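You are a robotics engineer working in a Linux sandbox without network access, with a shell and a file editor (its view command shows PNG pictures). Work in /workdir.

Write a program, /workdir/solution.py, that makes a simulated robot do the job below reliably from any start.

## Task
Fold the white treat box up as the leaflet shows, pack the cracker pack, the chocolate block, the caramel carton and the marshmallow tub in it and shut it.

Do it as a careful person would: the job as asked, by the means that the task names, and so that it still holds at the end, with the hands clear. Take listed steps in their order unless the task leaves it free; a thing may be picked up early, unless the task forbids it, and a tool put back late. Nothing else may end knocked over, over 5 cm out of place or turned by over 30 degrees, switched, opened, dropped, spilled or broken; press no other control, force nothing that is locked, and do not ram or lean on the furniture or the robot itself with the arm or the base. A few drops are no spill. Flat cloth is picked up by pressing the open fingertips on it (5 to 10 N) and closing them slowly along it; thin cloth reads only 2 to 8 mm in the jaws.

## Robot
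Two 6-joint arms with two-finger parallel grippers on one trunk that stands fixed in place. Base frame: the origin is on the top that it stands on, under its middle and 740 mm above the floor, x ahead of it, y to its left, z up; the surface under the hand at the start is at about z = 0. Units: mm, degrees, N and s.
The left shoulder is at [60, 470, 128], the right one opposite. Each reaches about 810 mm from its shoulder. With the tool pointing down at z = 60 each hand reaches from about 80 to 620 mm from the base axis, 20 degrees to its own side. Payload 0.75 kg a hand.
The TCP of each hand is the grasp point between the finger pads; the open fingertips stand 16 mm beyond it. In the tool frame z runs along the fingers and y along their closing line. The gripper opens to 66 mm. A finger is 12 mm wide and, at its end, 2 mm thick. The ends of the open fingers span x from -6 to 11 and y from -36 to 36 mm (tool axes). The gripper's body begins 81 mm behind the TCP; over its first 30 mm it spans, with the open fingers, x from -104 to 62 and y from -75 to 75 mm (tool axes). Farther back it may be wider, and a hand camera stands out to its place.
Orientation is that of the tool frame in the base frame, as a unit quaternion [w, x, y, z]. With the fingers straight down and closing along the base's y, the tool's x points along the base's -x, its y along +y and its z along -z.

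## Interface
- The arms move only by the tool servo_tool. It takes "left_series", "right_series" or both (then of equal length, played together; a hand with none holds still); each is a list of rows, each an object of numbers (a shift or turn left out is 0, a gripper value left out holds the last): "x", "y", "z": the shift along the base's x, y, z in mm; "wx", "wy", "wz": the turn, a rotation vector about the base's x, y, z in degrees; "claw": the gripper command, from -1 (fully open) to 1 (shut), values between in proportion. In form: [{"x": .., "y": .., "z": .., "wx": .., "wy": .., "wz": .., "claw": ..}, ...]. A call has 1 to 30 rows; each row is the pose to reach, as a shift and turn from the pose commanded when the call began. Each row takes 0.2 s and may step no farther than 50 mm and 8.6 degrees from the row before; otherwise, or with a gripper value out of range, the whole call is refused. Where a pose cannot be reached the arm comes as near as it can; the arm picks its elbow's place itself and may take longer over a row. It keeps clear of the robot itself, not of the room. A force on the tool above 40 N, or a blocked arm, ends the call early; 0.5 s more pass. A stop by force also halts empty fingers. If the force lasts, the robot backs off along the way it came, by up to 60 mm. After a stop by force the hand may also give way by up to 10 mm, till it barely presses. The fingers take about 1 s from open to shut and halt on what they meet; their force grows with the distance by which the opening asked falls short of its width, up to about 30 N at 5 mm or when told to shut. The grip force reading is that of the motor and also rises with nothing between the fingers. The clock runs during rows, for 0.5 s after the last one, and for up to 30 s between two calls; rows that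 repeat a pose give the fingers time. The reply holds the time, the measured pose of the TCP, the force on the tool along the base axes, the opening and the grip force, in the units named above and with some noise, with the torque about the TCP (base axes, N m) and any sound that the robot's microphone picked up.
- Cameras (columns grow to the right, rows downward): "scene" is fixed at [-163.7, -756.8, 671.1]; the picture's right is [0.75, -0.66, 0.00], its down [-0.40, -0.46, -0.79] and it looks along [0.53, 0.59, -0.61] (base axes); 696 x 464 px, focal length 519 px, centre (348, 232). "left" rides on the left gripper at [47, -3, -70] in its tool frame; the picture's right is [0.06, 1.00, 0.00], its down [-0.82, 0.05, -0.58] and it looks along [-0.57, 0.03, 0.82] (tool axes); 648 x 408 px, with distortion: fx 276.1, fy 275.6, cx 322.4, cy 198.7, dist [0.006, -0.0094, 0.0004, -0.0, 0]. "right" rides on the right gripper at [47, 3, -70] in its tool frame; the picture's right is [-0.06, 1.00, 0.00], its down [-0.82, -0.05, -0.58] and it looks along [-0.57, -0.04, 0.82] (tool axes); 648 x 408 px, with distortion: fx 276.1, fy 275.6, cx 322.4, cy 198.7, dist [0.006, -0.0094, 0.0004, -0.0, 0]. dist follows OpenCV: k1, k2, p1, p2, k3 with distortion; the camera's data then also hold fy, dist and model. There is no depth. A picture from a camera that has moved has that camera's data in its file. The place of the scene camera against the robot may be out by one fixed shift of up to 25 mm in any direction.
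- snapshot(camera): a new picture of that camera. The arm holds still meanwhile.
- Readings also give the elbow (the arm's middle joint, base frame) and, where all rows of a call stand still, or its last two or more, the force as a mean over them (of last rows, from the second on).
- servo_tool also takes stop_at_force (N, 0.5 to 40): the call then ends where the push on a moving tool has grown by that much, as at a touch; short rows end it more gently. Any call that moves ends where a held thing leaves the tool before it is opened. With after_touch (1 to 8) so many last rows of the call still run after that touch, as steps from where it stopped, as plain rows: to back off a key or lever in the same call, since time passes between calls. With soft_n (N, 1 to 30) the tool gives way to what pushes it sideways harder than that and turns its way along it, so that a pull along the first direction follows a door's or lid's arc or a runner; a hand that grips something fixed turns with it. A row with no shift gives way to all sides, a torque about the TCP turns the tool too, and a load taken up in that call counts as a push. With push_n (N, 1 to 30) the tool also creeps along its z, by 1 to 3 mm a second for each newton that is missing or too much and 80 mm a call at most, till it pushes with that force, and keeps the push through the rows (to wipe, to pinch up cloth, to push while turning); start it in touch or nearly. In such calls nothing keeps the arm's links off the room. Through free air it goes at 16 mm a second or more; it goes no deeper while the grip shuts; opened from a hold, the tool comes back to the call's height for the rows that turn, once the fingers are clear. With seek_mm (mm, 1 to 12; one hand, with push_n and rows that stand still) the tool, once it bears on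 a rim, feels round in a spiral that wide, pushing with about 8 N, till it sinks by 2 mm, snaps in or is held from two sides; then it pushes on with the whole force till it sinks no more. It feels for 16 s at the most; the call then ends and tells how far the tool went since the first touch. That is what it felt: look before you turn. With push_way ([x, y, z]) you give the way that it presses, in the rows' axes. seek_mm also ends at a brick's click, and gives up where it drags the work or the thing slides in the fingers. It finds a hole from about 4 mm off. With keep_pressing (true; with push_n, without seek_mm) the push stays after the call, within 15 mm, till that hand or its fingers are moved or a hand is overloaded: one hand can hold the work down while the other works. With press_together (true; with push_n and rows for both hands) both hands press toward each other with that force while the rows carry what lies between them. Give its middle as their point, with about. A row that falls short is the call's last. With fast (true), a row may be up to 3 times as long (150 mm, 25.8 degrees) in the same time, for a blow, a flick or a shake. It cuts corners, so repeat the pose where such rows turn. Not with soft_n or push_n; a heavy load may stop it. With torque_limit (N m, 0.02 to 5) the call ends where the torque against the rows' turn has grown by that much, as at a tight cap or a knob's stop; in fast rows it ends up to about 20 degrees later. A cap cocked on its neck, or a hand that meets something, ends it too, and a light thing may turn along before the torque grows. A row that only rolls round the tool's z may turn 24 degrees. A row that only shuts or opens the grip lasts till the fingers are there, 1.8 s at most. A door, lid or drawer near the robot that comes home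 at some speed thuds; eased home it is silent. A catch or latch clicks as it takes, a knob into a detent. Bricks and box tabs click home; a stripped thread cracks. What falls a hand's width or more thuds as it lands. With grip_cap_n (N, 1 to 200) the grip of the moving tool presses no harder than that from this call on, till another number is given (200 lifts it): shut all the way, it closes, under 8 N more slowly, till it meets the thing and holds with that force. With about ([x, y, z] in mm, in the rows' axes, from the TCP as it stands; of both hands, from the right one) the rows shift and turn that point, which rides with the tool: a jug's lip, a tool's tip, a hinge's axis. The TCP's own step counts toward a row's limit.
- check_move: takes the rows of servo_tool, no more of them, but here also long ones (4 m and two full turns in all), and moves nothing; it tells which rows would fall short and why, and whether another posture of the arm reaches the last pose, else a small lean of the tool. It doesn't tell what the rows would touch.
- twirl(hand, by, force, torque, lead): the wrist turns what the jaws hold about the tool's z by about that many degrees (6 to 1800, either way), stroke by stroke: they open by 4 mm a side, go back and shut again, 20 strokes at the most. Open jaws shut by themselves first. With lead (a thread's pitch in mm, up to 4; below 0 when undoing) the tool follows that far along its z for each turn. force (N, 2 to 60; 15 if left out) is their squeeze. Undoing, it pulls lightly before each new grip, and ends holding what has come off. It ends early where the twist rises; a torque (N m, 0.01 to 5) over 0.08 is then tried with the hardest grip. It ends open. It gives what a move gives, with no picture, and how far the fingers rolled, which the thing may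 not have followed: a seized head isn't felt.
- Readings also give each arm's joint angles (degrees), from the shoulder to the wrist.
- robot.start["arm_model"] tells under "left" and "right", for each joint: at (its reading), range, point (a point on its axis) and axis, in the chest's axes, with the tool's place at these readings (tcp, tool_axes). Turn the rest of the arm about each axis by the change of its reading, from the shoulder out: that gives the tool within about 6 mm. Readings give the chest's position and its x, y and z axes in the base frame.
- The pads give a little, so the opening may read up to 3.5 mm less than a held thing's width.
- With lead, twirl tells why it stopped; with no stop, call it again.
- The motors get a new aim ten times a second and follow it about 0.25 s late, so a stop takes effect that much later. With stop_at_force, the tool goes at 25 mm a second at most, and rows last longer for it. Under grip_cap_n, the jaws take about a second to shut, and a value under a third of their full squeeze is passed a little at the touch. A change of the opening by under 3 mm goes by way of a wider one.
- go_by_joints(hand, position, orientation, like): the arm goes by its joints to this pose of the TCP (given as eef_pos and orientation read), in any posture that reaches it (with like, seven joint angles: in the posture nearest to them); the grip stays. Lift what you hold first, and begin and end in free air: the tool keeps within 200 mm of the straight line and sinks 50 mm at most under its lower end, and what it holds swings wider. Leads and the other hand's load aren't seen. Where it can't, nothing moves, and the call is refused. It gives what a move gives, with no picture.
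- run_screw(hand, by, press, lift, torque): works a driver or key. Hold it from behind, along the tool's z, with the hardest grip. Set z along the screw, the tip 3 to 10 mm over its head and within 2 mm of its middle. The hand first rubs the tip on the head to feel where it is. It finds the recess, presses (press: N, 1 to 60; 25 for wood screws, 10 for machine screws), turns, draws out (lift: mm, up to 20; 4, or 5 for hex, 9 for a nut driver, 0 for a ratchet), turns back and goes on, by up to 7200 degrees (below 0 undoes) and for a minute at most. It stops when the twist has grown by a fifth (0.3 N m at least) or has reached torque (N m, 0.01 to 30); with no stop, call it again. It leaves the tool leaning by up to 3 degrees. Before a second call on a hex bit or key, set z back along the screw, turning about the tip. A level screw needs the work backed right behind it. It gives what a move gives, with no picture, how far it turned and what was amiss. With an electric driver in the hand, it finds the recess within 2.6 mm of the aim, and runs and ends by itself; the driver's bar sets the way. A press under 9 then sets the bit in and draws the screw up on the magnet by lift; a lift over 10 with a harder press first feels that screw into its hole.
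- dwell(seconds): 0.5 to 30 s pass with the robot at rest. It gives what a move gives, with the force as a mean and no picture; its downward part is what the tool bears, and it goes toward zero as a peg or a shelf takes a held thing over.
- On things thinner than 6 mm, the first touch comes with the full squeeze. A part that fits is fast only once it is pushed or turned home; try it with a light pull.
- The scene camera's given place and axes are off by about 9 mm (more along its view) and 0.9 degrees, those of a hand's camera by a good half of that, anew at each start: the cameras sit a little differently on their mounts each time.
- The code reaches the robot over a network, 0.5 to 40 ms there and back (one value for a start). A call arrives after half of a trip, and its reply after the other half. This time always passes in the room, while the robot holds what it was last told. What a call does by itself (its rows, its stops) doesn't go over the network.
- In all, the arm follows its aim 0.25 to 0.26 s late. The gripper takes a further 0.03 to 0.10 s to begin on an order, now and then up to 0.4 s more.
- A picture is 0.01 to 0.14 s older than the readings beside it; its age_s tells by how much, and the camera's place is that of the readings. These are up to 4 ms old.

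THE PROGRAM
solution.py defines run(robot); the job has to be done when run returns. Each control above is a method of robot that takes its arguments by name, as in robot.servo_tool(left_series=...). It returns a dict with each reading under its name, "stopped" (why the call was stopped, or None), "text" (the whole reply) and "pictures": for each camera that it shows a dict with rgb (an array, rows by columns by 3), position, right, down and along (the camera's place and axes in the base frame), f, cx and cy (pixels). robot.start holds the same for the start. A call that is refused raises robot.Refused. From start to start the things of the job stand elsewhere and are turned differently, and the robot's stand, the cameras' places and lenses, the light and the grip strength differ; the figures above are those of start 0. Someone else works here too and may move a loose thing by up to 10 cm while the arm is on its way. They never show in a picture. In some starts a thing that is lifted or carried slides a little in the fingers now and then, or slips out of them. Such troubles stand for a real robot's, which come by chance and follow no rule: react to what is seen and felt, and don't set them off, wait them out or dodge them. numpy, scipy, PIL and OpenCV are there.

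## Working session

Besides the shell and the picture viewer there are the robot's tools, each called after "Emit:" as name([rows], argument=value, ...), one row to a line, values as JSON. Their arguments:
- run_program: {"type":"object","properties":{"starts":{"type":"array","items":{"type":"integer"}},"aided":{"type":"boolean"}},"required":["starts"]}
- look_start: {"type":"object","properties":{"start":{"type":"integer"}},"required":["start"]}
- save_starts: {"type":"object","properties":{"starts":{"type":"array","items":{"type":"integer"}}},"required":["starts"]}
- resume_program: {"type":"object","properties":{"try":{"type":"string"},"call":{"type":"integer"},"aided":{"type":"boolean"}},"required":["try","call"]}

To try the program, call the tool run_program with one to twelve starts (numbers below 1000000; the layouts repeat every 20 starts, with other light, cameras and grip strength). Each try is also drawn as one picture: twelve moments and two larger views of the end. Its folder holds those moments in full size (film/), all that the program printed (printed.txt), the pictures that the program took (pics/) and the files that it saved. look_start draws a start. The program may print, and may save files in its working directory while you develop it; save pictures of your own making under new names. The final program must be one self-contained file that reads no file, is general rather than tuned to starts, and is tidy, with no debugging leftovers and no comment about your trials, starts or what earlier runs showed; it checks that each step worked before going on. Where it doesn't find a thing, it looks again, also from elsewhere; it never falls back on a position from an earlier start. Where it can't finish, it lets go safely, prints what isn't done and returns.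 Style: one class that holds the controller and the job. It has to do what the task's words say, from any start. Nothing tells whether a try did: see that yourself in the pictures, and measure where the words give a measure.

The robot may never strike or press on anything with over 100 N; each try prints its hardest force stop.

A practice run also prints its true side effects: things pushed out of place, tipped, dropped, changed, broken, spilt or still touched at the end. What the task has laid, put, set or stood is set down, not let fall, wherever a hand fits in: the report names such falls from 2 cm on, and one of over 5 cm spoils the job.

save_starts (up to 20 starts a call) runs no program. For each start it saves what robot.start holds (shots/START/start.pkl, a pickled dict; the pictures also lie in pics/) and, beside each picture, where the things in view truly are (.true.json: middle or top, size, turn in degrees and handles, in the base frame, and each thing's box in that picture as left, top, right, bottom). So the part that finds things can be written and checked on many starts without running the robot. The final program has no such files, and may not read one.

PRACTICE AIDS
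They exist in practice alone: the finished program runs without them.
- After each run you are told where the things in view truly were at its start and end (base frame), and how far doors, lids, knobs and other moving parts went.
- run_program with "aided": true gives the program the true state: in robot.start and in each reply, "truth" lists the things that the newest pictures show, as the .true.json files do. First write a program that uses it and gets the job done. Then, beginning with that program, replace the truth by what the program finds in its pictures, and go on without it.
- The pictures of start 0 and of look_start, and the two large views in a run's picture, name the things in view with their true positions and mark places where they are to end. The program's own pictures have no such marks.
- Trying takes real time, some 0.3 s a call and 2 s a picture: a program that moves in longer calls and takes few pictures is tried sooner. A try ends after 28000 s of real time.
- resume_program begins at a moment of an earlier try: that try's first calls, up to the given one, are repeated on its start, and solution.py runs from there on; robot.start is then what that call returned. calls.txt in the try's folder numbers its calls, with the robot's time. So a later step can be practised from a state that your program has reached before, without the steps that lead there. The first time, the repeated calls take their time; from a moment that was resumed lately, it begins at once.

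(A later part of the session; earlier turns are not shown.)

Emit:
resume_program(try="079_start431", call=664, aided=true)

```text
start 431: the program ran to its end; ended at 1314 s after 10 calls; force stops 0; side effects: none; picture: runs/085_start431/film.png
truly, at the start (base frame, mm): white treat box middle [294.0, -83.0, 2.0], turned 167.0 degrees; cracker pack middle [224.0, 207.0, 15.0], turned -122.0 degrees; white treat box inside top [293.0, -85.0, 3.0], turned 167.0 degrees; chocolate block middle [102.0, 249.0, 10.0], turned -54.0 degrees; caramel carton middle [70.0, 122.0, 15.0], turned 176.0 degrees; marshmallow tub middle [399.0, 230.0, 18.0], turned 164.0 degrees; white treat box front wall middle [321.0, 35.0, 2.0], turned to -0.0 degrees (shut 90.0, open 0.0); white treat box left front ear middle [434.0, 10.0, 2.0], turned to -0.0 degrees (shut 90.0, open 0.0); white treat box wall top middle [327.0, 61.0, 2.0], turned to -0.0 degrees (shut 90.0, open 0.0); white treat box left side middle [406.0, -109.0, 2.0], turned to 0.0 degrees (shut 90.0, open 0.0); white treat box inner wall middle [333.0, 87.0, 2.0], turned to 0.0 degrees (shut 90.0, open 0.0); coconut collar middle [350.0, 440.0, 15.0], turned -90.0 degrees; top shoot middle [460.0, 477.0, 29.0], turned -90.0 degrees; box leaflet middle [587.0, -61.0, 133.0], turned -89.0 degrees; white treat box right front ear middle [209.0, 62.0, 2.0], turned to -0.0 degrees (shut 90.0, open 0.0); white treat box right side middle [181.0, -57.0, 2.0], turned to 0.0 degrees (shut 90.0, open 0.0)
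truly, at the end (base frame, mm): white treat box middle [235.0, -81.0, 2.0], turned 180.0 degrees; cracker pack middle [220.0, 245.0, 15.0], turned -122.0 degrees; white treat box inside top [235.0, -83.0, 3.0], turned 180.0 degrees; chocolate block middle [102.0, 249.0, 10.0], turned -54.0 degrees; caramel carton middle [14.0, 305.0, 15.0], turned 177.0 degrees; marshmallow tub middle [399.0, 230.0, 18.0], turned 164.0 degrees; white treat box wall top middle [236.0, 12.0, 51.0], turned to 72.5 degrees (shut 90.0, open 0.0); white treat box inner wall middle [236.0, 9.0, 28.0], turned to 106.2 degrees (shut 90.0, open 0.0); white treat box front wall middle [236.0, 15.0, 26.0], turned to 89.7 degrees (shut 90.0, open 0.0); white treat box left front ear middle [298.0, 12.0, 26.0], turned to 89.6 degrees (shut 90.0, open 0.0); white treat box right front ear middle [173.0, 13.0, 26.0], turned to 89.6 degrees (shut 90.0, open 0.0); white treat box right back ear middle [169.0, -173.0, 26.0], turned to 91.5 degrees (shut 90.0, open 0.0); white treat box left back ear middle [299.0, -174.0, 26.0], turned to 91.8 degrees (shut 90.0, open 0.0); white treat box back wall middle [234.0, -202.0, 2.0], turned to -0.0 degrees (shut 90.0, open 0.0); white treat box right side middle [143.0, -81.0, 26.0], turned to 88.5 degrees (shut 90.0, open 0.0); white treat box left side middle [327.0, -82.0, 26.0], turned to 88.5 degrees (shut 90.0, open 0.0)
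truly, parts that move: white treat box front wall turns from 90 (shut) to 0 (open) degrees: -0 at the start, -0 to 90.3 on the way, 89.7 at the end; white treat box left front ear turns from 90 (shut) to 0 (open) degrees: -0 at the start, -0 to 89.6 on the way, 89.6 at the end; white treat box wall top turns from 90 (shut) to 0 (open) degrees: -0 at the start, -0 to 72.8 on the way, 72.5 at the end; white treat box left side turns from 90 (shut) to 0 (open) degrees: 0 at the start, 0 to 88.5 on the way, 88.5 at the end; white treat box inner wall turns from 90 (shut) to 0 (open) degrees: 0 at the start, 0 to 111.3 on the way, 106.2 at the end; white treat box right front ear turns from 90 (shut) to 0 (open) degrees: -0 at the start, -0 to 89.6 on the way, 89.6 at the end; white treat box right side turns from 90 (shut) to 0 (open) degrees: 0 at the start, 0 to 88.5 on the way, 88.5 at the end; white treat box back wall turns from 90 (shut) to 0 (open) degrees: 0.7 at the start, 0 to 0.9 on the way, -0 at the end
```

```bash
cd /workdir/src; ./v.sh "pass"
```

```text
703 L [ 2.6 92.9  6.3] w 8.1 g 28.1 [-0.  2. -0.] lift 4.0 89.9 70.8 109.4
703 [-1.3, -0.3, 20.3]
704 L [-0.2 86.  12.4] w 28.7 g 0.1 [-2.  4. -1.] lift 2.0 89.8 70.9 107.8
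705 L [ 0.1 92.7 12.5] w 8.1 g 26.6 [ 4. -9.  0.] lift 2.0 90.3 68.7 111.3
706 L [-2.3 98.1  2.3] w 20.0 g 0.2 [-4.  8. 10.] lift 2.0 89.8 72.8 107.3
707 L [ 0.3 90.7 18. ] w 66.1 g 0.1 [  4. -10.   0.] lift 2.0 89.7 72.5 106.2
708 L [ 0.2 90.8 17.9] w 66.1 g 0.0 [ 3. -9.  1.] lift 2.0 89.7 72.5 106.2
709 L [  0.6  91.1 102.6] w 66.1 g 0.0 [ 1. -4. -1.] lift 2.0 89.7 72.5 106.2
710 L [  1.6  90.9 102.8] w 66.1 g 0.1 [ 1. -3. -1.] lift 2.0 89.7 72.5 106.2
711 L [  1.9  91.7 103.1] w 66.1 g 0.0 [ 1. -2. -0.] lift 2.0 89.7 72.5 106.2
```

```bash
cd /workdir/src; cat > x12.py <<'E'
def variant(j):
    g=j.goal[RIGHT]; j.rebase(RIGHT); j.move(RIGHT,j.at(0,-35,6.4,g[1],20,-20*UP))
    for cap,z,tilt,fy,fz in ((13,10,0,3,-18),(13,18,6,3,-18),(13,18,-6,3,-18),(13,18,0,-3,-18),(13,18,0,8,-18),(20,18,0,3,-22),(200,18,0,3,-24)):
        j.say('---',cap,z,tilt,fy,fz)
        try:
            j.move(LEFT, j.at(0, 90, z, DOWN, 20, NO_FORCE), j.at(0, 90, z, DOWN, 0, (0,3,2)), step=4, jaw=5, settle=4, slippery=True, grip_cap_n=200)
            T=rot(x=tilt)@DOWN
            j.move(LEFT, j.at(0, 94, 4, T, 0, (0, fy, fz)), j.at(0, 94, 4, T, 20), step=2, jaw=5, slippery=True, grip_cap_n=cap)
        except InterruptedError:
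            j.move(RIGHT,j.at(0,-35,6.4,g[1],20,-20*UP))
        if j.robot.ang('wall top')>80 and j.robot.ang('inner wall')>85: break
    j.let_go()
E
./mk.sh state.py x11.py x12.py
```

```text
(no output)
```

Emit:
resume_program(try="079_start431", call=664, aided=true)

```text
start 431: the program ran to its end; ended at 1329 s after 14 calls; force stops 0; side effects: none; picture: runs/086_start431/film.png
truly, at the start (base frame, mm): white treat box middle [294.0, -83.0, 2.0], turned 167.0 degrees; cracker pack middle [224.0, 207.0, 15.0], turned -122.0 degrees; white treat box inside top [293.0, -85.0, 3.0], turned 167.0 degrees; chocolate block middle [102.0, 249.0, 10.0], turned -54.0 degrees; caramel carton middle [70.0, 122.0, 15.0], turned 176.0 degrees; marshmallow tub middle [399.0, 230.0, 18.0], turned 164.0 degrees; white treat box front wall middle [321.0, 35.0, 2.0], turned to -0.0 degrees (shut 90.0, open 0.0); white treat box left front ear middle [434.0, 10.0, 2.0], turned to -0.0 degrees (shut 90.0, open 0.0); white treat box wall top middle [327.0, 61.0, 2.0], turned to -0.0 degrees (shut 90.0, open 0.0); white treat box left side middle [406.0, -109.0, 2.0], turned to 0.0 degrees (shut 90.0, open 0.0); white treat box inner wall middle [333.0, 87.0, 2.0], turned to 0.0 degrees (shut 90.0, open 0.0); coconut collar middle [350.0, 440.0, 15.0], turned -90.0 degrees; top shoot middle [460.0, 477.0, 29.0], turned -90.0 degrees; box leaflet middle [587.0, -61.0, 133.0], turned -89.0 degrees; white treat box right front ear middle [209.0, 62.0, 2.0], turned to -0.0 degrees (shut 90.0, open 0.0); white treat box right side middle [181.0, -57.0, 2.0], turned to 0.0 degrees (shut 90.0, open 0.0)
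truly, at the end (base frame, mm): white treat box middle [235.0, -82.0, 2.0], turned 180.0 degrees; cracker pack middle [220.0, 245.0, 15.0], turned -122.0 degrees; white treat box inside top [235.0, -84.0, 3.0], turned 180.0 degrees; chocolate block middle [102.0, 249.0, 10.0], turned -54.0 degrees; caramel carton middle [14.0, 305.0, 15.0], turned 177.0 degrees; marshmallow tub middle [399.0, 230.0, 18.0], turned 164.0 degrees; white treat box wall top middle [236.0, 11.0, 50.0], turned to 79.7 degrees (shut 90.0, open 0.0); white treat box inner wall middle [236.0, 8.0, 27.0], turned to 99.3 degrees (shut 90.0, open 0.0); white treat box front wall middle [236.0, 15.0, 26.0], turned to 89.5 degrees (shut 90.0, open 0.0); white treat box right front ear middle [173.0, 12.0, 26.0], turned to 89.6 degrees (shut 90.0, open 0.0); white treat box left front ear middle [298.0, 11.0, 26.0], turned to 89.6 degrees (shut 90.0, open 0.0); white treat box left back ear middle [299.0, -175.0, 26.0], turned to 91.7 degrees (shut 90.0, open 0.0); white treat box right back ear middle [169.0, -174.0, 26.0], turned to 91.5 degrees (shut 90.0, open 0.0); white treat box left side middle [327.0, -83.0, 26.0], turned to 88.8 degrees (shut 90.0, open 0.0); white treat box back wall middle [234.0, -203.0, 2.0], turned to 0.0 degrees (shut 90.0, open 0.0); white treat box right side middle [143.0, -81.0, 26.0], turned to 88.8 degrees (shut 90.0, open 0.0)
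truly, parts that move: white treat box front wall turns from 90 (shut) to 0 (open) degrees: -0 at the start, -0 to 90.3 on the way, 89.5 at the end; white treat box left front ear turns from 90 (shut) to 0 (open) degrees: -0 at the start, -0 to 89.6 on the way, 89.6 at the end; white treat box wall top turns from 90 (shut) to 0 (open) degrees: -0 at the start, -0 to 80.3 on the way, 79.7 at the end; white treat box left side turns from 90 (shut) to 0 (open) degrees: 0 at the start, 0 to 88.8 on the way, 88.8 at the end; white treat box inner wall turns from 90 (shut) to 0 (open) degrees: 0 at the start, 0 to 110.6 on the way, 99.3 at the end; white treat box right front ear turns from 90 (shut) to 0 (open) degrees: -0 at the start, -0 to 89.6 on the way, 89.6 at the end; white treat box right side turns from 90 (shut) to 0 (open) degrees: 0 at the start, 0 to 88.8 on the way, 88.8 at the end; white treat box back wall turns from 90 (shut) to 0 (open) degrees: 0.7 at the start, 0 to 0.9 on the way, 0 at the end
```

```bash
cd /workdir/src; ./v.sh "pass"; python - <<'E'
from load import *
for d in sorted(glob.glob('/workdir/runs/078*')+glob.glob('/workdir/runs/076*')):
    if not os.path.exists(d+'/log.pkl'): continue
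    L=[l for l in pickle.load(open(d+'/log.pkl','rb')) if l['tag']=='move']; o=[]
    for a,b in zip(L,L[1:]):
        t,u=a['tang'],b['tang']
        if t['front wall']>85 and t['inner wall']>88 and 6<a['left_grip_width']<11 and a['left_finger_force']>10: o.append('%d: WT %.0f->%.0f IW%.0f R%.0f'%(a['n'],t['wall top'],u['wall top'],u['inner wall'],a['right_force'][2]))
    print(d[-12:],*o,sep=' | ')
E
```

```text
703 L [ 2.6 92.9  6.3] w 8.1 g 28.1 [-0.  2. -0.] lift 4.0 89.9 70.8 109.4
703 --- 13 10 0 3 -18
704 L [ 1. 93. 11.] w 8.1 g 30.0 [-3.  9. -0.] lift 2.0 90.3 69.5 110.6
705 L [-0.8 97.7  2.6] w 19.7 g 0.2 [-2.  4. 15.] lift 2.0 89.8 73.8 105.8
705 --- 13 18 6 3 -18
706 L [ 1.  92.9 17. ] w 8.7 g 14.8 [  5. -12.   1.] lift 2.0 90.3 73.6 106.6
707 L [ 0.4 97.7  3.6] w 19.4 g 0.0 [ 1. -2. 20.] lift 2.0 89.7 75.8 104.0
707 --- 13 18 -6 3 -18
708 L [-1.  92.6 17.8] w 8.7 g 13.0 [-0. -2. -1.] lift 2.0 90.3 75.7 104.6
709 L [-3.8 97.   1.2] w 20.3 g 0.4 [-2.  0. 13.] lift 2.0 89.6 78.7 101.3
709 --- 13 18 0 -3 -18
710 L [ 0.2 92.5 18.9] w 8.4 g 32.5 [-0.  2. -0.] lift 2.0 90.3 77.4 103.0
711 !  click, click LS89 RS89 LFE95 RFE96 FW90 WT80 IW99 LBE92 RBE92
711 L [ 0.  97.4  2.5] w 19.1 g 0.0 [-4. 12. 13.] lift 2.0 89.6 80.3 99.4
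712 L [-0.7 93.6  5.3] w 29.9 g 0.0 [ 2. -5. -1.] lift 2.0 89.5 79.7 99.3
713 L [ -0.5  91.6 103.5] w 29.9 g 0.0 [ 2. -7.  1.] lift 2.0 89.5 79.7 99.3
714 L [  0.7  92.2 103.6] w 29.9 g 0.1 [ 3. -7.  1.] lift 2.0 89.5 79.7 99.3
715 L [  0.8  92.8 103.7] w 29.9 g 0.2 [ 2. -5.  1.] lift 2.0 89.5 79.7 99.3
076_start361 | 690: WT 70->75 IW104 R20
076_start364 | 703: WT 70->79 IW101 R20
076_start366
078_start400 | 764: WT 71->72 IW106 R2
078_start401 | 736: WT 72->74 IW105 R2
078_start402 | 742: WT 70->74 IW106 R19
078_start403 | 764: WT 70->79 IW101 R22
078_start405 | 937: WT 70->79 IW102 R20
078_start407 | 720: WT 71->73 IW107 R2
078_start409 | 712: WT 71->74 IW106 R17
078_start412 | 720: WT 71->73 IW106 R-0
078_start413 | 777: WT 70->72 IW107 R21
078_start415
078_start417 | 781: WT 70->76 IW105 R18
078_start418 | 752: WT 69->82 IW98 R18
```

```bash
cd /workdir/src; python - <<'E'
from ed import *
between('f_fold.py','    def pinch_front(self):','    def lock_front(self):','''    def pinch_front(self):
        """Pinches the foot of the inner wall home, rocking so that its tabs ride over the floor."""
        rocking = (86, 8, 29, 0, (0, 0, -2)), (90, 10, 0, 0, (0, 3, 2)), (93, 9, 0, -9, (0, 6, 5))
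        for y, z, opening, tilt, force in rocking * 4:
            self.move(LEFT, self.at(0, y, z, rot(x=tilt) @ DOWN, opening, force), step=4, jaw=5,
                      settle=4, slippery=True)
            if self.opening(LEFT) < 11:
                self.stroke_front()
                break
        self.move(LEFT, self.at(0, 93, 8, DOWN, 20, NO_FORCE), self.at(0, 93, 10, DOWN, OPEN),
                  slippery=True)

    def stroke_front(self):
        """Strokes the pinched inner wall down; each stroke works its tabs deeper into their slots."""
        for z in 5, 8, 8:
            self.move(LEFT, self.at(0, 94, z, DOWN, 0, (0, 3, -18)), self.at(0, 94, z, DOWN, 20),
                      step=2, jaw=5, slippery=True, grip_cap_n=13)
            self.move(LEFT, self.at(0, 91, 22, DOWN, 20, NO_FORCE), self.at(0, 91, 22, DOWN, 0),
                      step=4, jaw=5, settle=4, slippery=True, grip_cap_n=200)
            if "click" in self.heard or self.opening(LEFT) > 11:
                break

''')
E
cat > x12.py <<'E'
def variant(j):
    g=j.goal[RIGHT]; j.rebase(RIGHT); j.move(RIGHT,j.at(0,-35,6.4,g[1],20,-20*UP))
    j.pinch_front(); j.let_go()
E
./mk.sh state.py x11.py x12.py
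```

```text
(no output)
```

Emit:
resume_program(try="079_start431", call=664, aided=true)

```text
start 431: the program ran to its end; ended at 1325 s after 13 calls; force stops 0; side effects: none; picture: runs/087_start431/film.png
truly, at the start (base frame, mm): white treat box middle [294.0, -83.0, 2.0], turned 167.0 degrees; cracker pack middle [224.0, 207.0, 15.0], turned -122.0 degrees; white treat box inside top [293.0, -85.0, 3.0], turned 167.0 degrees; chocolate block middle [102.0, 249.0, 10.0], turned -54.0 degrees; caramel carton middle [70.0, 122.0, 15.0], turned 176.0 degrees; marshmallow tub middle [399.0, 230.0, 18.0], turned 164.0 degrees; white treat box front wall middle [321.0, 35.0, 2.0], turned to -0.0 degrees (shut 90.0, open 0.0); white treat box left front ear middle [434.0, 10.0, 2.0], turned to -0.0 degrees (shut 90.0, open 0.0); white treat box wall top middle [327.0, 61.0, 2.0], turned to -0.0 degrees (shut 90.0, open 0.0); white treat box left side middle [406.0, -109.0, 2.0], turned to 0.0 degrees (shut 90.0, open 0.0); white treat box inner wall middle [333.0, 87.0, 2.0], turned to 0.0 degrees (shut 90.0, open 0.0); coconut collar middle [350.0, 440.0, 15.0], turned -90.0 degrees; top shoot middle [460.0, 477.0, 29.0], turned -90.0 degrees; box leaflet middle [587.0, -61.0, 133.0], turned -89.0 degrees; white treat box right front ear middle [209.0, 62.0, 2.0], turned to -0.0 degrees (shut 90.0, open 0.0); white treat box right side middle [181.0, -57.0, 2.0], turned to 0.0 degrees (shut 90.0, open 0.0)
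truly, at the end (base frame, mm): white treat box middle [235.0, -82.0, 2.0], turned 180.0 degrees; cracker pack middle [220.0, 245.0, 15.0], turned -122.0 degrees; white treat box inside top [235.0, -84.0, 3.0], turned 180.0 degrees; chocolate block middle [102.0, 249.0, 10.0], turned -54.0 degrees; caramel carton middle [14.0, 305.0, 15.0], turned 177.0 degrees; marshmallow tub middle [399.0, 230.0, 18.0], turned 164.0 degrees; white treat box wall top middle [236.0, 11.0, 50.0], turned to 79.1 degrees (shut 90.0, open 0.0); white treat box inner wall middle [236.0, 7.0, 27.0], turned to 99.9 degrees (shut 90.0, open 0.0); white treat box front wall middle [236.0, 14.0, 26.0], turned to 89.5 degrees (shut 90.0, open 0.0); white treat box right front ear middle [173.0, 12.0, 26.0], turned to 89.6 degrees (shut 90.0, open 0.0); white treat box left front ear middle [298.0, 11.0, 26.0], turned to 89.6 degrees (shut 90.0, open 0.0); white treat box left back ear middle [299.0, -175.0, 26.0], turned to 91.7 degrees (shut 90.0, open 0.0); white treat box right back ear middle [169.0, -174.0, 26.0], turned to 91.5 degrees (shut 90.0, open 0.0); white treat box left side middle [327.0, -83.0, 26.0], turned to 88.8 degrees (shut 90.0, open 0.0); white treat box back wall middle [234.0, -203.0, 2.0], turned to 0.0 degrees (shut 90.0, open 0.0); white treat box right side middle [143.0, -82.0, 26.0], turned to 88.8 degrees (shut 90.0, open 0.0)
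truly, parts that move: white treat box front wall turns from 90 (shut) to 0 (open) degrees: -0 at the start, -0 to 90.5 on the way, 89.5 at the end; white treat box left front ear turns from 90 (shut) to 0 (open) degrees: -0 at the start, -0 to 89.6 on the way, 89.6 at the end; white treat box wall top turns from 90 (shut) to 0 (open) degrees: -0 at the start, -0 to 81.2 on the way, 79.1 at the end; white treat box left side turns from 90 (shut) to 0 (open) degrees: 0 at the start, 0 to 88.8 on the way, 88.8 at the end; white treat box inner wall turns from 90 (shut) to 0 (open) degrees: 0 at the start, 0 to 110.7 on the way, 99.9 at the end; white treat box right front ear turns from 90 (shut) to 0 (open) degrees: -0 at the start, -0 to 89.6 on the way, 89.6 at the end; white treat box right side turns from 90 (shut) to 0 (open) degrees: 0 at the start, 0 to 88.9 on the way, 88.8 at the end; white treat box back wall turns from 90 (shut) to 0 (open) degrees: 0.7 at the start, 0 to 0.9 on the way, 0 at the end
```

```bash
cd /workdir/src; ./v.sh "pass"; cat > x12.py <<'E'
def variant(j):
    j.rebase(RIGHT)
    for k in range(3):
        j.move(LEFT, j.at(0, 86, 12, DOWN, 29, (0,0,-2)), j.at(0, 90, 14, DOWN, 0, (0,3,2)), step=4, jaw=5, settle=4, slippery=True, grip_cap_n=200)
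        j.move(LEFT, j.at(0, 92, 14, rot(x=-7)@DOWN, 0, (0,3,2)), j.at(0, 92, 14, DOWN, OPEN, NO_FORCE), slippery=True,settle=6)
        if j.robot.ang('inner wall')<95: break
    j.let_go(); j.play('pressing the tabs')
E
./mk.sh state.py x11.py x12.py
```

```text
703 L [ 2.6 92.9  6.3] w 8.1 g 28.1 [-0.  2. -0.] lift 4.0 89.9 70.8 109.4
704 L [-0.  84.2  9.7] w 29.0 g 0.0 [ 2. -6. -0.] lift 2.0 89.8 71.1 107.6
705 L [ 0.4 92.9  8.8] w 8.4 g 26.2 [ 3. -9.  0.] lift 2.0 90.2 69.3 110.7
706 L [-1.3 97.3  2.5] w 20.0 g 0.0 [-3.  8. 13.] lift 2.0 89.8 72.1 107.3
707 L [-0.7 92.6 24.8] w 8.4 g 22.0 [-1.  3. -0.] lift 2.0 90.5 72.0 108.2
708 !  click, click LS89 RS89 LFE95 RFE96 FW90 WT81 IW99 LBE92 RBE92
708 L [-1.8 98.   2.7] w 20.0 g 0.8 [-1.  0.  9.] lift 2.0 89.6 81.2 98.9
709 L [ 0.8 92.5 25.1] w 8.7 g 22.1 [ 1. -1.  5.] lift 2.0 90.5 80.3 100.1
710 L [ 0.3 91.3 13.3] w 65.8 g 0.0 [ 4. -8. -0.] lift 2.0 89.5 79.1 99.9
711 L [ 0.4 91.2 13.4] w 65.8 g 0.0 [ 3. -7. -1.] lift 2.0 89.5 79.1 99.9
712 L [ -1.2  91.2 102.2] w 65.8 g 0.1 [ 4. -9.  2.] lift 2.0 89.5 79.1 99.9
713 L [  0.2  91.6 102.3] w 65.8 g 0.0 [ 2. -8.  1.] lift 2.0 89.5 79.1 99.9
714 L [  0.5  92.6 102.5] w 65.8 g 0.1 [ 3. -7.  0.] lift 2.0 89.5 79.1 99.9
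```

Emit:
resume_program(try="079_start431", call=664, aided=true)

```text
start 431: the program ran to its end; ended at 1432 s after 61 calls; force stops 0; side effects: none; picture: runs/088_start431/film.png
truly, at the start (base frame, mm): white treat box middle [294.0, -83.0, 2.0], turned 167.0 degrees; cracker pack middle [224.0, 207.0, 15.0], turned -122.0 degrees; white treat box inside top [293.0, -85.0, 3.0], turned 167.0 degrees; chocolate block middle [102.0, 249.0, 10.0], turned -54.0 degrees; caramel carton middle [70.0, 122.0, 15.0], turned 176.0 degrees; marshmallow tub middle [399.0, 230.0, 18.0], turned 164.0 degrees; white treat box front wall middle [321.0, 35.0, 2.0], turned to -0.0 degrees (shut 90.0, open 0.0); white treat box left front ear middle [434.0, 10.0, 2.0], turned to -0.0 degrees (shut 90.0, open 0.0); white treat box wall top middle [327.0, 61.0, 2.0], turned to -0.0 degrees (shut 90.0, open 0.0); white treat box left side middle [406.0, -109.0, 2.0], turned to 0.0 degrees (shut 90.0, open 0.0); white treat box inner wall middle [333.0, 87.0, 2.0], turned to 0.0 degrees (shut 90.0, open 0.0); coconut collar middle [350.0, 440.0, 15.0], turned -90.0 degrees; top shoot middle [460.0, 477.0, 29.0], turned -90.0 degrees; box leaflet middle [587.0, -61.0, 133.0], turned -89.0 degrees; white treat box right front ear middle [209.0, 62.0, 2.0], turned to -0.0 degrees (shut 90.0, open 0.0); white treat box right side middle [181.0, -57.0, 2.0], turned to 0.0 degrees (shut 90.0, open 0.0)
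truly, at the end (base frame, mm): white treat box middle [238.0, -81.0, 2.0], turned -180.0 degrees; cracker pack middle [220.0, 245.0, 15.0], turned -122.0 degrees; white treat box inside top [238.0, -82.0, 3.0], turned -180.0 degrees; chocolate block middle [102.0, 249.0, 10.0], turned -54.0 degrees; caramel carton middle [14.0, 305.0, 15.0], turned 177.0 degrees; marshmallow tub middle [399.0, 230.0, 18.0], turned 164.0 degrees; white treat box wall top middle [238.0, 13.0, 50.0], turned to 87.7 degrees (shut 90.0, open 0.0); white treat box inner wall middle [238.0, 9.0, 26.0], turned to 91.4 degrees (shut 90.0, open 0.0); white treat box front wall middle [238.0, 16.0, 26.0], turned to 89.4 degrees (shut 90.0, open 0.0); white treat box right front ear middle [175.0, 13.0, 26.0], turned to 89.6 degrees (shut 90.0, open 0.0); white treat box left front ear middle [300.0, 13.0, 26.0], turned to 89.6 degrees (shut 90.0, open 0.0); white treat box right side middle [146.0, -81.0, 26.0], turned to 89.1 degrees (shut 90.0, open 0.0); white treat box left side middle [330.0, -81.0, 26.0], turned to 89.1 degrees (shut 90.0, open 0.0); white treat box right back ear middle [173.0, -173.0, 26.0], turned to 91.1 degrees (shut 90.0, open 0.0); white treat box left back ear middle [303.0, -173.0, 26.0], turned to 91.7 degrees (shut 90.0, open 0.0); white treat box lid middle [238.0, -317.0, 2.0], turned to -0.0 degrees (shut 90.0, open 0.0)
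truly, parts that move: white treat box front wall turns from 90 (shut) to 0 (open) degrees: -0 at the start, -0 to 90.5 on the way, 89.4 at the end; white treat box left front ear turns from 90 (shut) to 0 (open) degrees: -0 at the start, -0 to 89.6 on the way, 89.6 at the end; white treat box wall top turns from 90 (shut) to 0 (open) degrees: -0 at the start, -0 to 87.8 on the way, 87.7 at the end; white treat box left side turns from 90 (shut) to 0 (open) degrees: 0 at the start, 0 to 91 on the way, 89.1 at the end; white treat box inner wall turns from 90 (shut) to 0 (open) degrees: 0 at the start, 0 to 110.2 on the way, 91.4 at the end; white treat box right front ear turns from 90 (shut) to 0 (open) degrees: -0 at the start, -0 to 89.6 on the way, 89.6 at the end; white treat box right side turns from 90 (shut) to 0 (open) degrees: 0 at the start, 0 to 91.1 on the way, 89.1 at the end; white treat box back wall turns from 90 (shut) to 0 (open) degrees: 0.7 at the start, -0.3 to 0.7 on the way, 0 at the end
```

```bash
cd /workdir/src; ./v.sh "pass"
```

```text
703 L [ 0.1 92.5 14.8] w 8.4 g 26.8 [  5. -11.  -1.] lift 3.0 89.9 71.2 109.0
704 L [ 2.2 91.2 18.1] w 66.1 g 0.1 [ 1. -3.  1.] lift 2.0 89.8 69.7 108.7
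705 L [ 1.5 93.  13.2] w 8.1 g 26.0 [  4. -14.   0.] lift 2.0 90.0 69.9 110.2
706 L [ 0.7 89.2 19.2] w 66.1 g 0.0 [-3.  9. -2.] lift 2.0 55.8 46.1 64.0
707 L [ 0.7 89.3 19.3] w 66.1 g 0.0 [-1.  5. -1.] lift 2.0 55.8 46.1 64.0
708 L [  0.8  90.5 102.6] w 66.1 g 0.0 [ 2. -9.  1.] lift 2.0 51.5 45.9 63.9
709 L [  1.3  90.2 102.7] w 66.1 g 0.0 [ 2. -7.  0.] lift 2.0 51.2 45.9 63.8
710 L [  1.3  90.4 102.8] w 66.1 g 0.1 [ 2. -4.  2.] lift 2.0 51.2 45.9 63.8
711 L [  1.3  90.4 102.9] w 66.1 g 0.0 [ 2. -5.  1.] lift 2.0 51.2 45.9 63.8
712 L [-78.3 157.7 178.1] w 66.1 g 0.1 [ 2. -8.  4.] lift 2.0 51.2 45.9 63.8
714 L [-77.8  48.7 179.2] w 66.1 g 0.1 [-2.  8. -4.] lift 2.0 51.2 45.9 63.8
716 L [-18.9 101.9 112.4] w 66.1 g 0.1 [  4. -12.   2.] lift 2.0 51.2 45.9 63.8
719 L [  0.6 196.8 124.3] w 66.1 g 0.0 [-1. -1. -1.] lift 2.0 51.2 45.9 63.8
720 L [  0.7 196.9 124.4] w 66.1 g 0.2 [-0. -0. -0.] lift 2.0 51.2 45.9 63.8
721 L [  0.6 196.9 124.4] w 66.1 g 0.2 [-1. -1.  0.] lift 2.0 51.2 45.9 63.8
722 L [  0.7 196.5 124.4] w 66.1 g 0.0 [-1. -1. -0.] lift 2.0 51.1 45.9 63.8
723 L [ 2.6 77.9 68.9] w 66.1 g 0.2 [ 1.  1. -3.] lift 2.0 86.0 45.8 63.8
724 L [ 0.1 92.  42.6] w 37.1 g 0.7 [-4.  9.  2.] lift 2.0 73.5 45.3 63.7
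725 L [ 0.1 91.1 34.2] w 36.8 g 0.6 [-3.  7.  5.] lift 2.0 76.3 51.3 72.7
726 ! row 3 (left hand): left the tool  LS91 RS91 FW78 WT43 IW84
727 L [-1.5 86.8 33.6] w 35.4 g 5.4 [ 0.  0. -0.] lift 2.0 77.8 43.4 83.1
727 L [-1.5 86.8 33.6] w 35.4 g 5.4 [ 0.  0. -0.] lift 2.0 77.8 43.4 83.1
728 ! row 5 (left hand): left the tool  FW87 WT60 IW92
729 L [-2.2 87.4 18.8] w 29.9 g 1.1 [ 3. -8. -1.] lift 2.0 87.0 60.6 91.0
729 L [-2.2 87.4 18.8] w 29.9 g 1.1 [ 3. -8. -1.] lift 2.0 87.0 60.6 91.0
730 L [-1.4 87.9 17. ] w 26.7 g 0.7 [-4.  9.  1.] lift 2.0 87.8 66.5 91.2
731 L [-1.3 88.9  9.9] w 18.3 g 1.5 [-1.  2.  5.] lift 2.0 88.9 70.7 97.8
732 L [-1.1 83.6  8.2] w 29.0 g 1.6 [-3. 10. -1.] lift 2.0 87.8 66.4 88.2
733 L [-0.6 92.8  7.7] w 8.4 g 23.1 [-1.  2. -0.] lift 2.0 90.2 70.2 109.9
734 L [-1.7 97.8  2.4] w 19.1 g 0.0 [-2.  4. 17.] lift 2.0 89.9 72.5 107.6
735 L [ 0.9 92.8 23.6] w 8.4 g 21.7 [ 2. -3.  5.] lift 2.0 90.5 72.2 108.0
736 !  click, click FW90 WT83 IW97
736 L [-0.1 98.2  2.5] w 19.7 g 0.1 [-3.  9. 14.] lift 2.0 89.5 83.2 97.2
737 L [-0.1 92.6 22.9] w 8.4 g 28.2 [-1.  3. -0.] lift 2.0 90.4 81.9 98.6
738 L [-0.1 92.  11.4] w 66.1 g 0.0 [-3.  4. -0.] lift 2.0 89.5 80.7 98.4
739 L [-0.1 91.7 11.5] w 66.1 g 0.0 [-2.  3.  0.] lift 2.0 89.5 80.7 98.4
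740 L [ 0.2 93.4 99.4] w 66.1 g 0.1 [ 3. -7.  1.] lift 2.0 89.5 80.7 98.4
741 L [-1.2 92.9 99.5] w 66.1 g 0.0 [ 2. -6.  0.] lift 2.0 89.5 80.7 98.4
742 L [-1.2 93.9 99.6] w 66.1 g 0.1 [ 2. -5. -0.] lift 2.0 89.5 80.7 98.4
743 L [-1.3 93.8 99.8] w 66.1 g 0.1 [ 2. -5.  1.] lift 2.0 89.5 80.7 98.4
744 L [-80.1 160.2 174.6] w 66.1 g 0.0 [ 0.  3. -3.] lift 2.0 89.5 80.7 98.4
746 L [-81.6  50.5 177.1] w 66.1 g 0.0 [ 1. -4.  4.] lift 2.0 89.5 80.7 98.4
748 L [-20.8 105.4 110.8] w 66.1 g 0.1 [ 1.  0. -0.] lift 2.0 89.5 80.7 98.4
710 #rfwoe |LS84 RS86 LFE95 RFE88 FW51 WT46 IW64 LBE92 RBE91 |WT81 WT~96/81
751 L [ 54.  168.6 175.8] w 66.1 g 0.2 [ 3. -5.  2.] lift 2.0 89.5 80.7 98.4
753 L [-55.2 169.9 176.8] w 66.1 g 0.1 [-1.  3. -1.] lift 2.0 89.5 80.7 98.4
755 L [ -1.5 109.6 112.1] w 66.1 g 0.0 [-2.  5. -3.] lift 2.0 89.5 80.7 98.4
758 L [-1.3 87.5 83.4] w 66.1 g 0.0 [-3.  6. -0.] lift 2.0 89.5 80.7 98.4
759 L [-1.1 87.7 64.4] w 66.1 g 0.0 [ 1. -3.  1.] lift 2.0 89.5 80.7 98.4
760 L [-0.5 86.7 50.5] w 65.8 g 0.1 [ 2. -4. 20.] lift 2.0 90.0 87.8 91.4
761 L [-0.2 86.9 50.7] w 66.1 g 0.0 [-1.  1. -2.] lift 2.0 89.8 87.8 91.4
762 L [ 1.1 87.7 98.6] w 66.1 g 0.0 [ 4. -8.  2.] lift 2.0 89.4 87.7 91.4
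750 #pth |
```

```bash
cd /workdir/src; cat ../runs/079_start420/printed.txt | cut -c1-120; python - <<'E'
from load import *
d='/workdir/runs/079_start420/pics/'
fs=sorted(glob.glob(d+'*_left.png'),key=lambda f:int(os.path.basename(f).split('_')[0]))
fs=[f for f in fs if 680<int(os.path.basename(f).split('_')[0])<1000]
ims=[]
for f in fs[2::3][:12]:
    im=cv2.imread(f)[...,::-1].copy(); cv2.putText(im,os.path.basename(f)[:3],(4,26),0,.9,(255,255,0),2); ims.append(im)
mont(ims,4,.62)
E
```

```text
Starting the step anew: stopped in row 2 (right hand): the force on the tool passed its limit at 42 N (the readings are 
Starting the step anew: stopped in row 3 (left hand): the force on the tool passed its limit at 40 N (the readings are f
Starting the step anew: stopped in row 3 (left hand): the force on the tool passed its limit at 40 N (the readings are f
Starting the step anew: the inner wall does not pass over the ears
Starting the step anew: the inner wall does not pass over the ears
Starting the step anew: the inner wall does not pass over the ears
Starting the step anew: the inner wall does not pass over the ears
```

View /workdir/tmp/a.png

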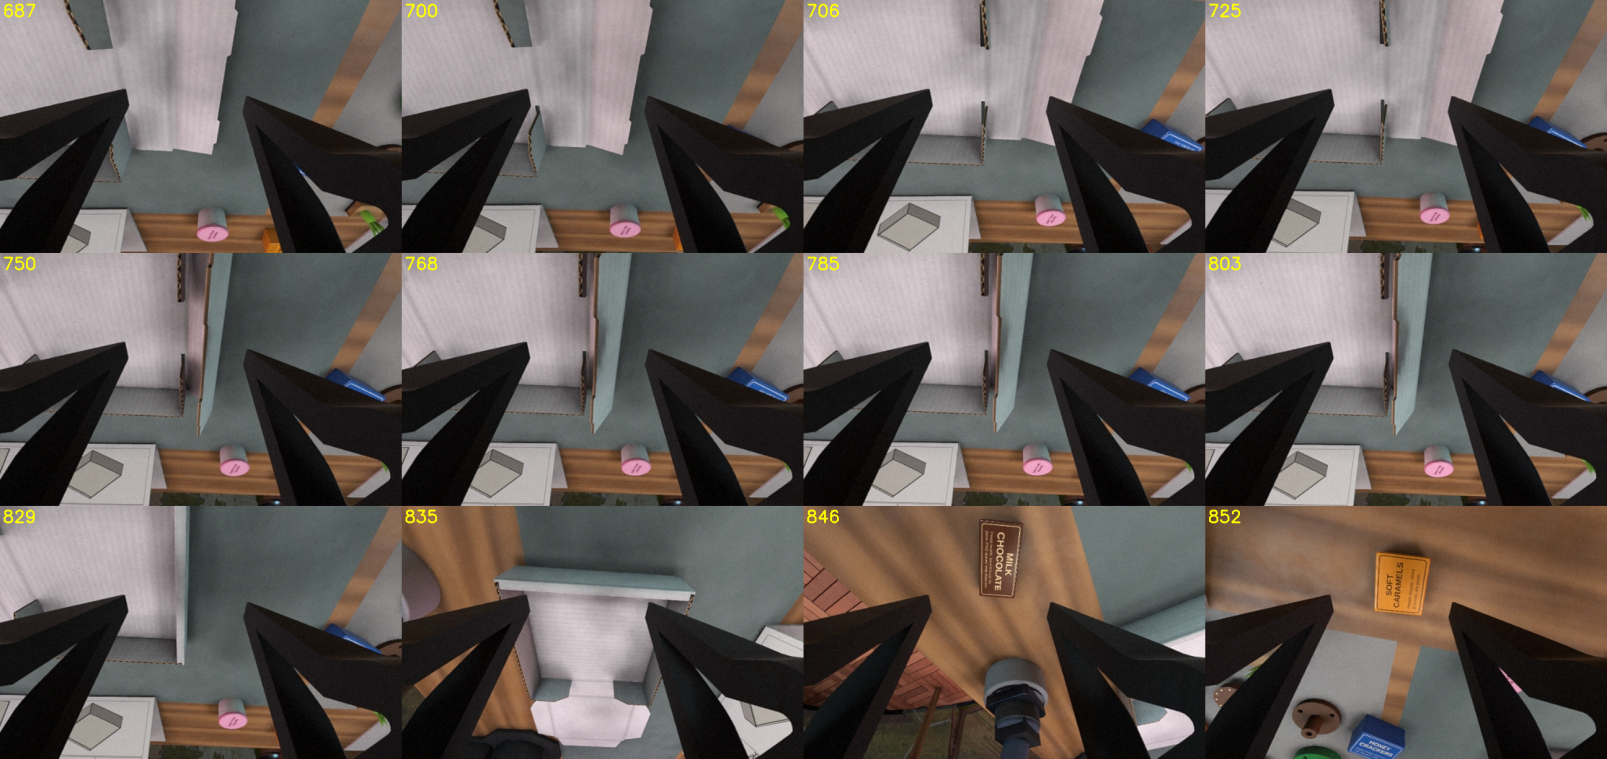

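```bash
cd /workdir/runs/079_start420; sed -n 660,745p calls.txt | awk '{printf "%s:%s:%s ",$1,$2,substr($4,1,2)}'; echo; cd ../../src; python show.py 080_start420 748 768 l FW WT IW LFE RFE LS RS | tail -14
```

```text
660:1296.7:se 661:1299.1:se 662:1300.8:se 663:1303.2:se 664:1305.5:se 665:1309.9:se 666:1309.9:sn 667:1311.9:se 668:1312.0:sn 669:1314.0:se 670:1314.0:sn 671:1331.0:se 672:1335.0:se 673:1336.4:se 674:1338.6:se 675:1341.0:se 676:1345.8:se 677:1347.0:se 678:1349.1:se 679:1351.2:se 680:1355.4:se 681:1357.8:se 682:1362.7:se 683:1364.3:se 684:1366.0:se 685:1367.9:se 686:1370.0:se 687:1372.5:se 688:1375.8:se 689:1378.6:se 690:1378.6:sn 691:1380.6:se 692:1380.6:sn 693:1382.6:se 694:1382.6:sn 695:1398.8:se 696:1402.8:se 697:1404.2:se 698:1406.4:se 699:1411.9:se 700:1413.5:se 701:1415.2:se 702:1417.0:se 703:1419.1:se 704:1421.5:se 705:1424.8:se 706:1427.6:se 707:1427.6:sn 708:1429.6:se 709:1429.7:sn 710:1431.7:se 711:1431.7:sn 712:1447.6:se 713:1451.5:se 714:1452.9:se 715:1455.0:se 716:1460.6:se 717:1462.2:se 718:1463.9:se 719:1465.7:se 720:1467.8:se 721:1470.3:se 722:1473.7:se 723:1476.5:se 724:1476.5:sn 725:1478.5:se 726:1478.5:sn 727:1480.5:se 728:1480.5:sn 729:1496.9:se 730:1500.9:se 731:1502.2:se 732:1504.4:se 733:1510.0:se 734:1511.5:se 735:1513.2:se 736:1515.0:se 737:1517.1:se 738:1519.6:se 739:1522.9:se 740:1525.7:se 741:1525.7:sn 742:1527.7:se 743:1527.8:sn 744:1529.7:se 745:1529.8:sn 
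755 L[1.3 108.8 97.9] off[2 -4 4] t-38.4 F[6 -9 0] w66.1 g0 LS=82 RS=84 LFE=86 RFE=90 FW=49 WT=4 IW=34  
756 L[1. 107.8 34.9] off[2 -3 -1] t-38.2 F[1 -2 -2] w66.1 g0 LS=82 RS=84 LFE=86 RFE=90 FW=32 WT=1 IW=27  
757 L[-0.3 121.6 30.8] off[0 -3 0] t-38.5 F[0 -5 0] w1.9 g33 LS=82 RS=84 LFE=86 RFE=90 FW=49 WT=-4 IW=15  
758 L[0.6 143.2 13.7] off[0 7 -3] t19.6 F[-7 17 5] w2.7 g33 LS=82 RS=84 LFE=86 RFE=90 FW=12 WT=88 IW=16  
759 L[1.2 123.8 28. ] off[1 -1 1] t-0.2 F[0 3 -2] w45.2 g0 LS=82 RS=84 LFE=86 RFE=90 FW=32 WT=45 IW=20  
760 L[1.9 78.9 66.5] off[2 0 0] t-48.1 F[-3 6 -1] w66.1 g0 LS=82 RS=84 LFE=89 RFE=90 FW=85 WT=45 IW=20  
761 L[1.8 89.2 44.5] off[2 1 -5] t-41.0 F[-4 10 5] w37.6 g1 LS=82 RS=83 LFE=96 RFE=95 FW=83 WT=59 IW=34  
762 L[2.2 91.5 34.3] off[2 5 -10] t-29.8 F[-4 8 5] w36.5 g2 LS=90 RS=90 LFE=90 RFE=90 FW=82 WT=78 IW=44  
763 L[2. 90.5 26. ] off[2 5 -13] t-20.2 F[-4 8 4] w35.0 g2 LS=89 RS=89 LFE=89 RFE=89 FW=88 WT=88 IW=53  
764 L[1.5 90.3 22.6] off[1 5 -11] t-11.4 F[-4 8 4] w30.4 g2 LS=90 RS=90 LFE=90 RFE=90 FW=88 WT=94 IW=57  
765 L[1.6 87.1 19.7] off[2 2 -6] t-4.5 F[-5 11 4] w26.6 g1 LS=90 RS=90 LFE=90 RFE=90 FW=88 WT=96 IW=58  
766 L[1.2 87.4 16.9] off[1 1 2] t-0.2 F[-3 8 13] w21.3 g11 LS=90 RS=90 LFE=90 RFE=90 FW=89 WT=96 IW=63  
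767 L[0.6 84.2 8.5] off[0 0 0] t0.1 F[-2 6 -2] w27.0 g6 box[240 -95 0] LS=89 RS=89 LFE=90 RFE=90 FW=89 WT=91 IW=67  
768 L[0.5 93.2 9.2] off[0 5 -1] t0.6 F[-3 7 -1] w8.4 g25 LS=88 RS=88 LFE=90 RFE=90 FW=90 WT=70 IW=110  
```

```bash
cd /workdir/src; python st.py 080_start420 760; cat > x13.py <<'E'
def tellall(j):
    r=j.robot; orig=j.move_both
    def line():
        b=r.box+j.shift; p,T=j.pose(LEFT); g=j.reading; R=rot(z=b[2])
        j.say('L',(p-placed(b,NO_FORCE))@R,'off',(p-j.goal[LEFT][0])@R,'t%.0f'%np.degrees(np.arcsin(T[2,1])),'w',g['left_grip_width'],'g',g['left_finger_force'],np.round(g['left_force']),'R',g['right_force'][2],*[r.ang(n) for n in ('front wall','wall top','inner wall','far front ear','near front ear','far side','near side')])
    def mb(ways,**k):
        try: orig(ways,**k)
        finally: line()
    Dev.move_both=staticmethod(mb); return line
def experiment(j):
    r=j.robot; r.snapshot(camera='scene'); r.snapshot(camera='left'); r.snapshot(camera='right'); j.box=r.box+j.shift; line=tellall(j); line(); variant(j,line)
E
printf "def variant(j,line):\n    j.reading=j.robot.dwell(seconds=1); line()\n" > x12.py; ./mk.sh state.py x13.py x12.py
```

```text
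(no output)
```

Emit:
resume_program(try="079_start420", call=683, aided=true)

```text
start 420: the program ran to its end; ended at 1366 s after 4 calls; force stops 3, the hardest at 42 N; side effects: treat box is still touched; treat box front is still touched; picture: runs/089_start420/film.png
truly, at the start (base frame, mm): white treat box middle [325.0, -200.0, 2.0], turned -178.0 degrees; cracker pack middle [333.0, 206.0, 15.0], turned -112.0 degrees; white treat box inside top [325.0, -202.0, 3.0], turned -178.0 degrees; chocolate block middle [180.0, 76.0, 10.0], turned -125.0 degrees; caramel carton middle [356.0, 88.0, 15.0], turned 95.0 degrees; marshmallow tub middle [500.0, 114.0, 18.0], turned -9.0 degrees; white treat box inner wall middle [319.0, -25.0, 2.0], turned to 0.0 degrees (shut 90.0, open 0.0); white treat box wall top middle [320.0, -52.0, 2.0], turned to -0.0 degrees (shut 90.0, open 0.0); white treat box front wall middle [321.0, -79.0, 2.0], turned to -0.0 degrees (shut 90.0, open 0.0); white treat box left front ear middle [436.0, -74.0, 2.0], turned to -0.0 degrees (shut 90.0, open 0.0); white treat box left side middle [440.0, -196.0, 2.0], turned to 0.0 degrees (shut 90.0, open 0.0); white treat box right front ear middle [205.0, -81.0, 2.0], turned to -0.0 degrees (shut 90.0, open 0.0); white treat box right side middle [209.0, -204.0, 2.0], turned to 0.0 degrees (shut 90.0, open 0.0); coconut collar middle [350.0, 340.0, 15.0], turned -90.0 degrees; white treat box back wall middle [328.0, -321.0, 2.0], turned to -0.0 degrees (shut 90.0, open 0.0); box leaflet middle [585.0, -242.0, 133.0], turned -87.0 degrees
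truly, at the end (base frame, mm): white treat box middle [252.0, -74.0, 1.0], turned -180.0 degrees; cracker pack middle [331.0, 245.0, 15.0], turned -112.0 degrees; white treat box inside top [252.0, -75.0, 3.0], turned -180.0 degrees; caramel carton middle [572.0, 255.0, 15.0], turned 5.0 degrees; marshmallow tub middle [500.0, 114.0, 18.0], turned -9.0 degrees; white treat box wall top middle [252.0, 21.0, 52.0], turned to 41.9 degrees (shut 90.0, open 0.0); white treat box inner wall middle [252.0, -1.0, 67.0], turned to 18.3 degrees (shut 90.0, open 0.0); white treat box front wall middle [252.0, 23.0, 26.0], turned to 89.0 degrees (shut 90.0, open 0.0); white treat box back wall middle [252.0, -195.0, 2.0], turned to 0.2 degrees (shut 90.0, open 0.0); white treat box right front ear middle [185.0, 17.0, 30.0], turned to 93.7 degrees (shut 90.0, open 0.0); white treat box left front ear middle [318.0, 18.0, 30.0], turned to 93.0 degrees (shut 90.0, open 0.0); white treat box right back ear middle [183.0, -167.0, 29.0], turned to 90.9 degrees (shut 90.0, open 0.0); white treat box left back ear middle [320.0, -165.0, 29.0], turned to 92.9 degrees (shut 90.0, open 0.0); white treat box right side middle [156.0, -74.0, 25.0], turned to 80.6 degrees (shut 90.0, open 0.0); white treat box left side middle [347.0, -74.0, 25.0], turned to 81.7 degrees (shut 90.0, open 0.0); white treat box lid middle [252.0, -310.0, 2.0], turned to -0.2 degrees (shut 90.0, open 0.0)
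truly, parts that move: white treat box inner wall turns from 90 (shut) to 0 (open) degrees: 0 at the start, 0 to 54 on the way, 18.3 at the end; white treat box wall top turns from 90 (shut) to 0 (open) degrees: -0 at the start, -1.2 to 85.3 on the way, 41.9 at the end; white treat box front wall turns from 90 (shut) to 0 (open) degrees: -0 at the start, -0.2 to 89 on the way, 89 at the end; white treat box left front ear turns from 90 (shut) to 0 (open) degrees: -0 at the start, -29.5 to 172 on the way, 93 at the end; white treat box left side turns from 90 (shut) to 0 (open) degrees: 0 at the start, 0 to 149.5 on the way, 81.7 at the end; white treat box right front ear turns from 90 (shut) to 0 (open) degrees: -0 at the start, -24.1 to 172 on the way, 93.7 at the end; white treat box right side turns from 90 (shut) to 0 (open) degrees: 0 at the start, 0 to 147.9 on the way, 80.6 at the end; white treat box back wall turns from 90 (shut) to 0 (open) degrees: -0 at the start, -1 to 0.5 on the way, 0.2 at the end
```

```bash
cd /workdir/src; cat ../runs/089*/out.txt; python sc.py 089:0:l 089:0:r
```

```text
763 L [-1.3 84.7 62.6] off [ 9.1 26.2 -4.1] t-43 w 36.5 g 0.1 [-5.  9. 16.] R 22.9 88.9 41.9 18.3 92.9 93.6 81.7 80.6
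764 L [-1.3 84.5 62.6] off [ 9.1 26.  -4.1] t-43 w 36.5 g 0.1 [-5. 10. 15.] R 22.9 89.0 41.9 18.3 93.0 93.7 81.7 80.6
```

View /workdir/tmp/a.png

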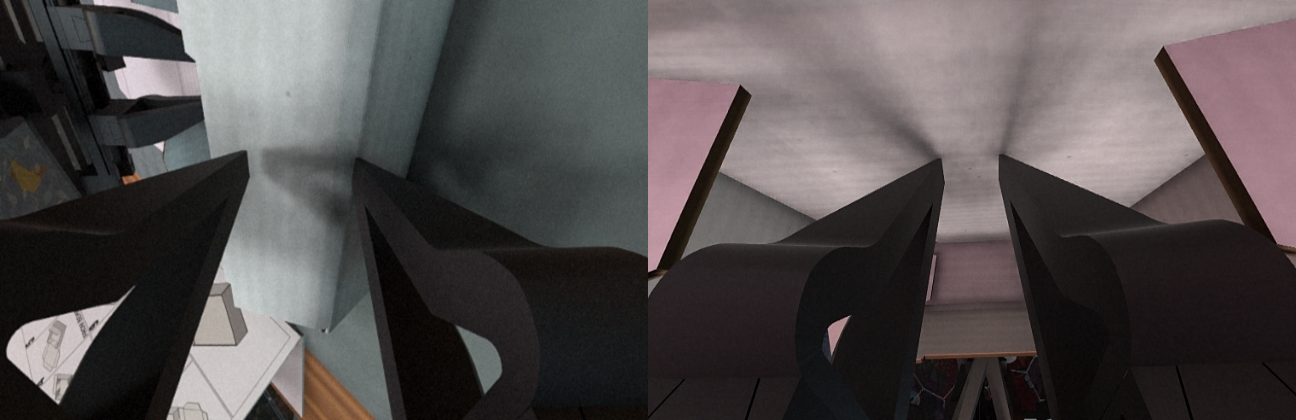

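```bash
cd /workdir/src; cat > x12.py <<'E'
def variant(j,line):
    for h in HANDS:
        j.rebase(h); F=-vec(*j.reading[h+'_force']); q=j.joints(h); j.command[h]=j.forward(h,q+j.give(h,q,F))[:2]; j.goal[h]=(*j.goal[h][:3],F)
    j.move(LEFT,j.at(0,100,90,j.goal[LEFT][1],OPEN,NO_FORCE))
    at=j.at; B=[0,0]; Dev.at=staticmethod(lambda x,y,z,*a,**k: at(x,y+B[0],z+B[1],*a,**k))
    def astride(bend):
        wall, tilt, outer, push, press = (np.interp(bend, (50, 80, 110, 145), values) for values in (
            (86, 86, 89, 91), (-48, -31, -15, 0), (103, 103, 102, 98), (0, 0, 10, 0), (3, 12, 3, 6)))
        inner = FRONT + WALL * ray(wall) + max(28, .36 * bend - 15.6) * ray(91 + bend)
        span = (outer - inner[1]) / cos(tilt)
        return j.under_front(inner + span * ray(tilt), tilt, span, push * ray(181 + bend) - press * UP)
    for dy,dz,jaw,reach in ((0,0,14,-7),(-2,3,14,-7),(-2,3,4,-7),(-3,5,14,-7),(-3,5,4,-7),(-3,5,4,-10),(-4,7,4,-10),(3,-4,4,-10),(-3,-4,4,-10)):
        B[:]=dy,dz; j.say('---',dy,dz,jaw,reach)
        j.approach(LEFT,j.under_front(vec(0,200,70)))
        j.move(LEFT, j.behind_front(20, 15), j.behind_front(12, -3),
                  *(j.behind_front(wall, np.interp(wall,(50,80),(-7,reach)), wall / 25, np.interp(wall, (50, 80), (-38, -48)))
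                    for wall in range(18, 85, 6)), step=12, slippery=True)
        j.move(LEFT, *map(astride, (50,56,62)), settle=0, jaw=jaw, slippery=True)
        j.move(LEFT, j.under_front(vec(0,130,40),-48), slippery=True)
E
./mk.sh state.py x13.py x12.py
```

```text
(no output)
```

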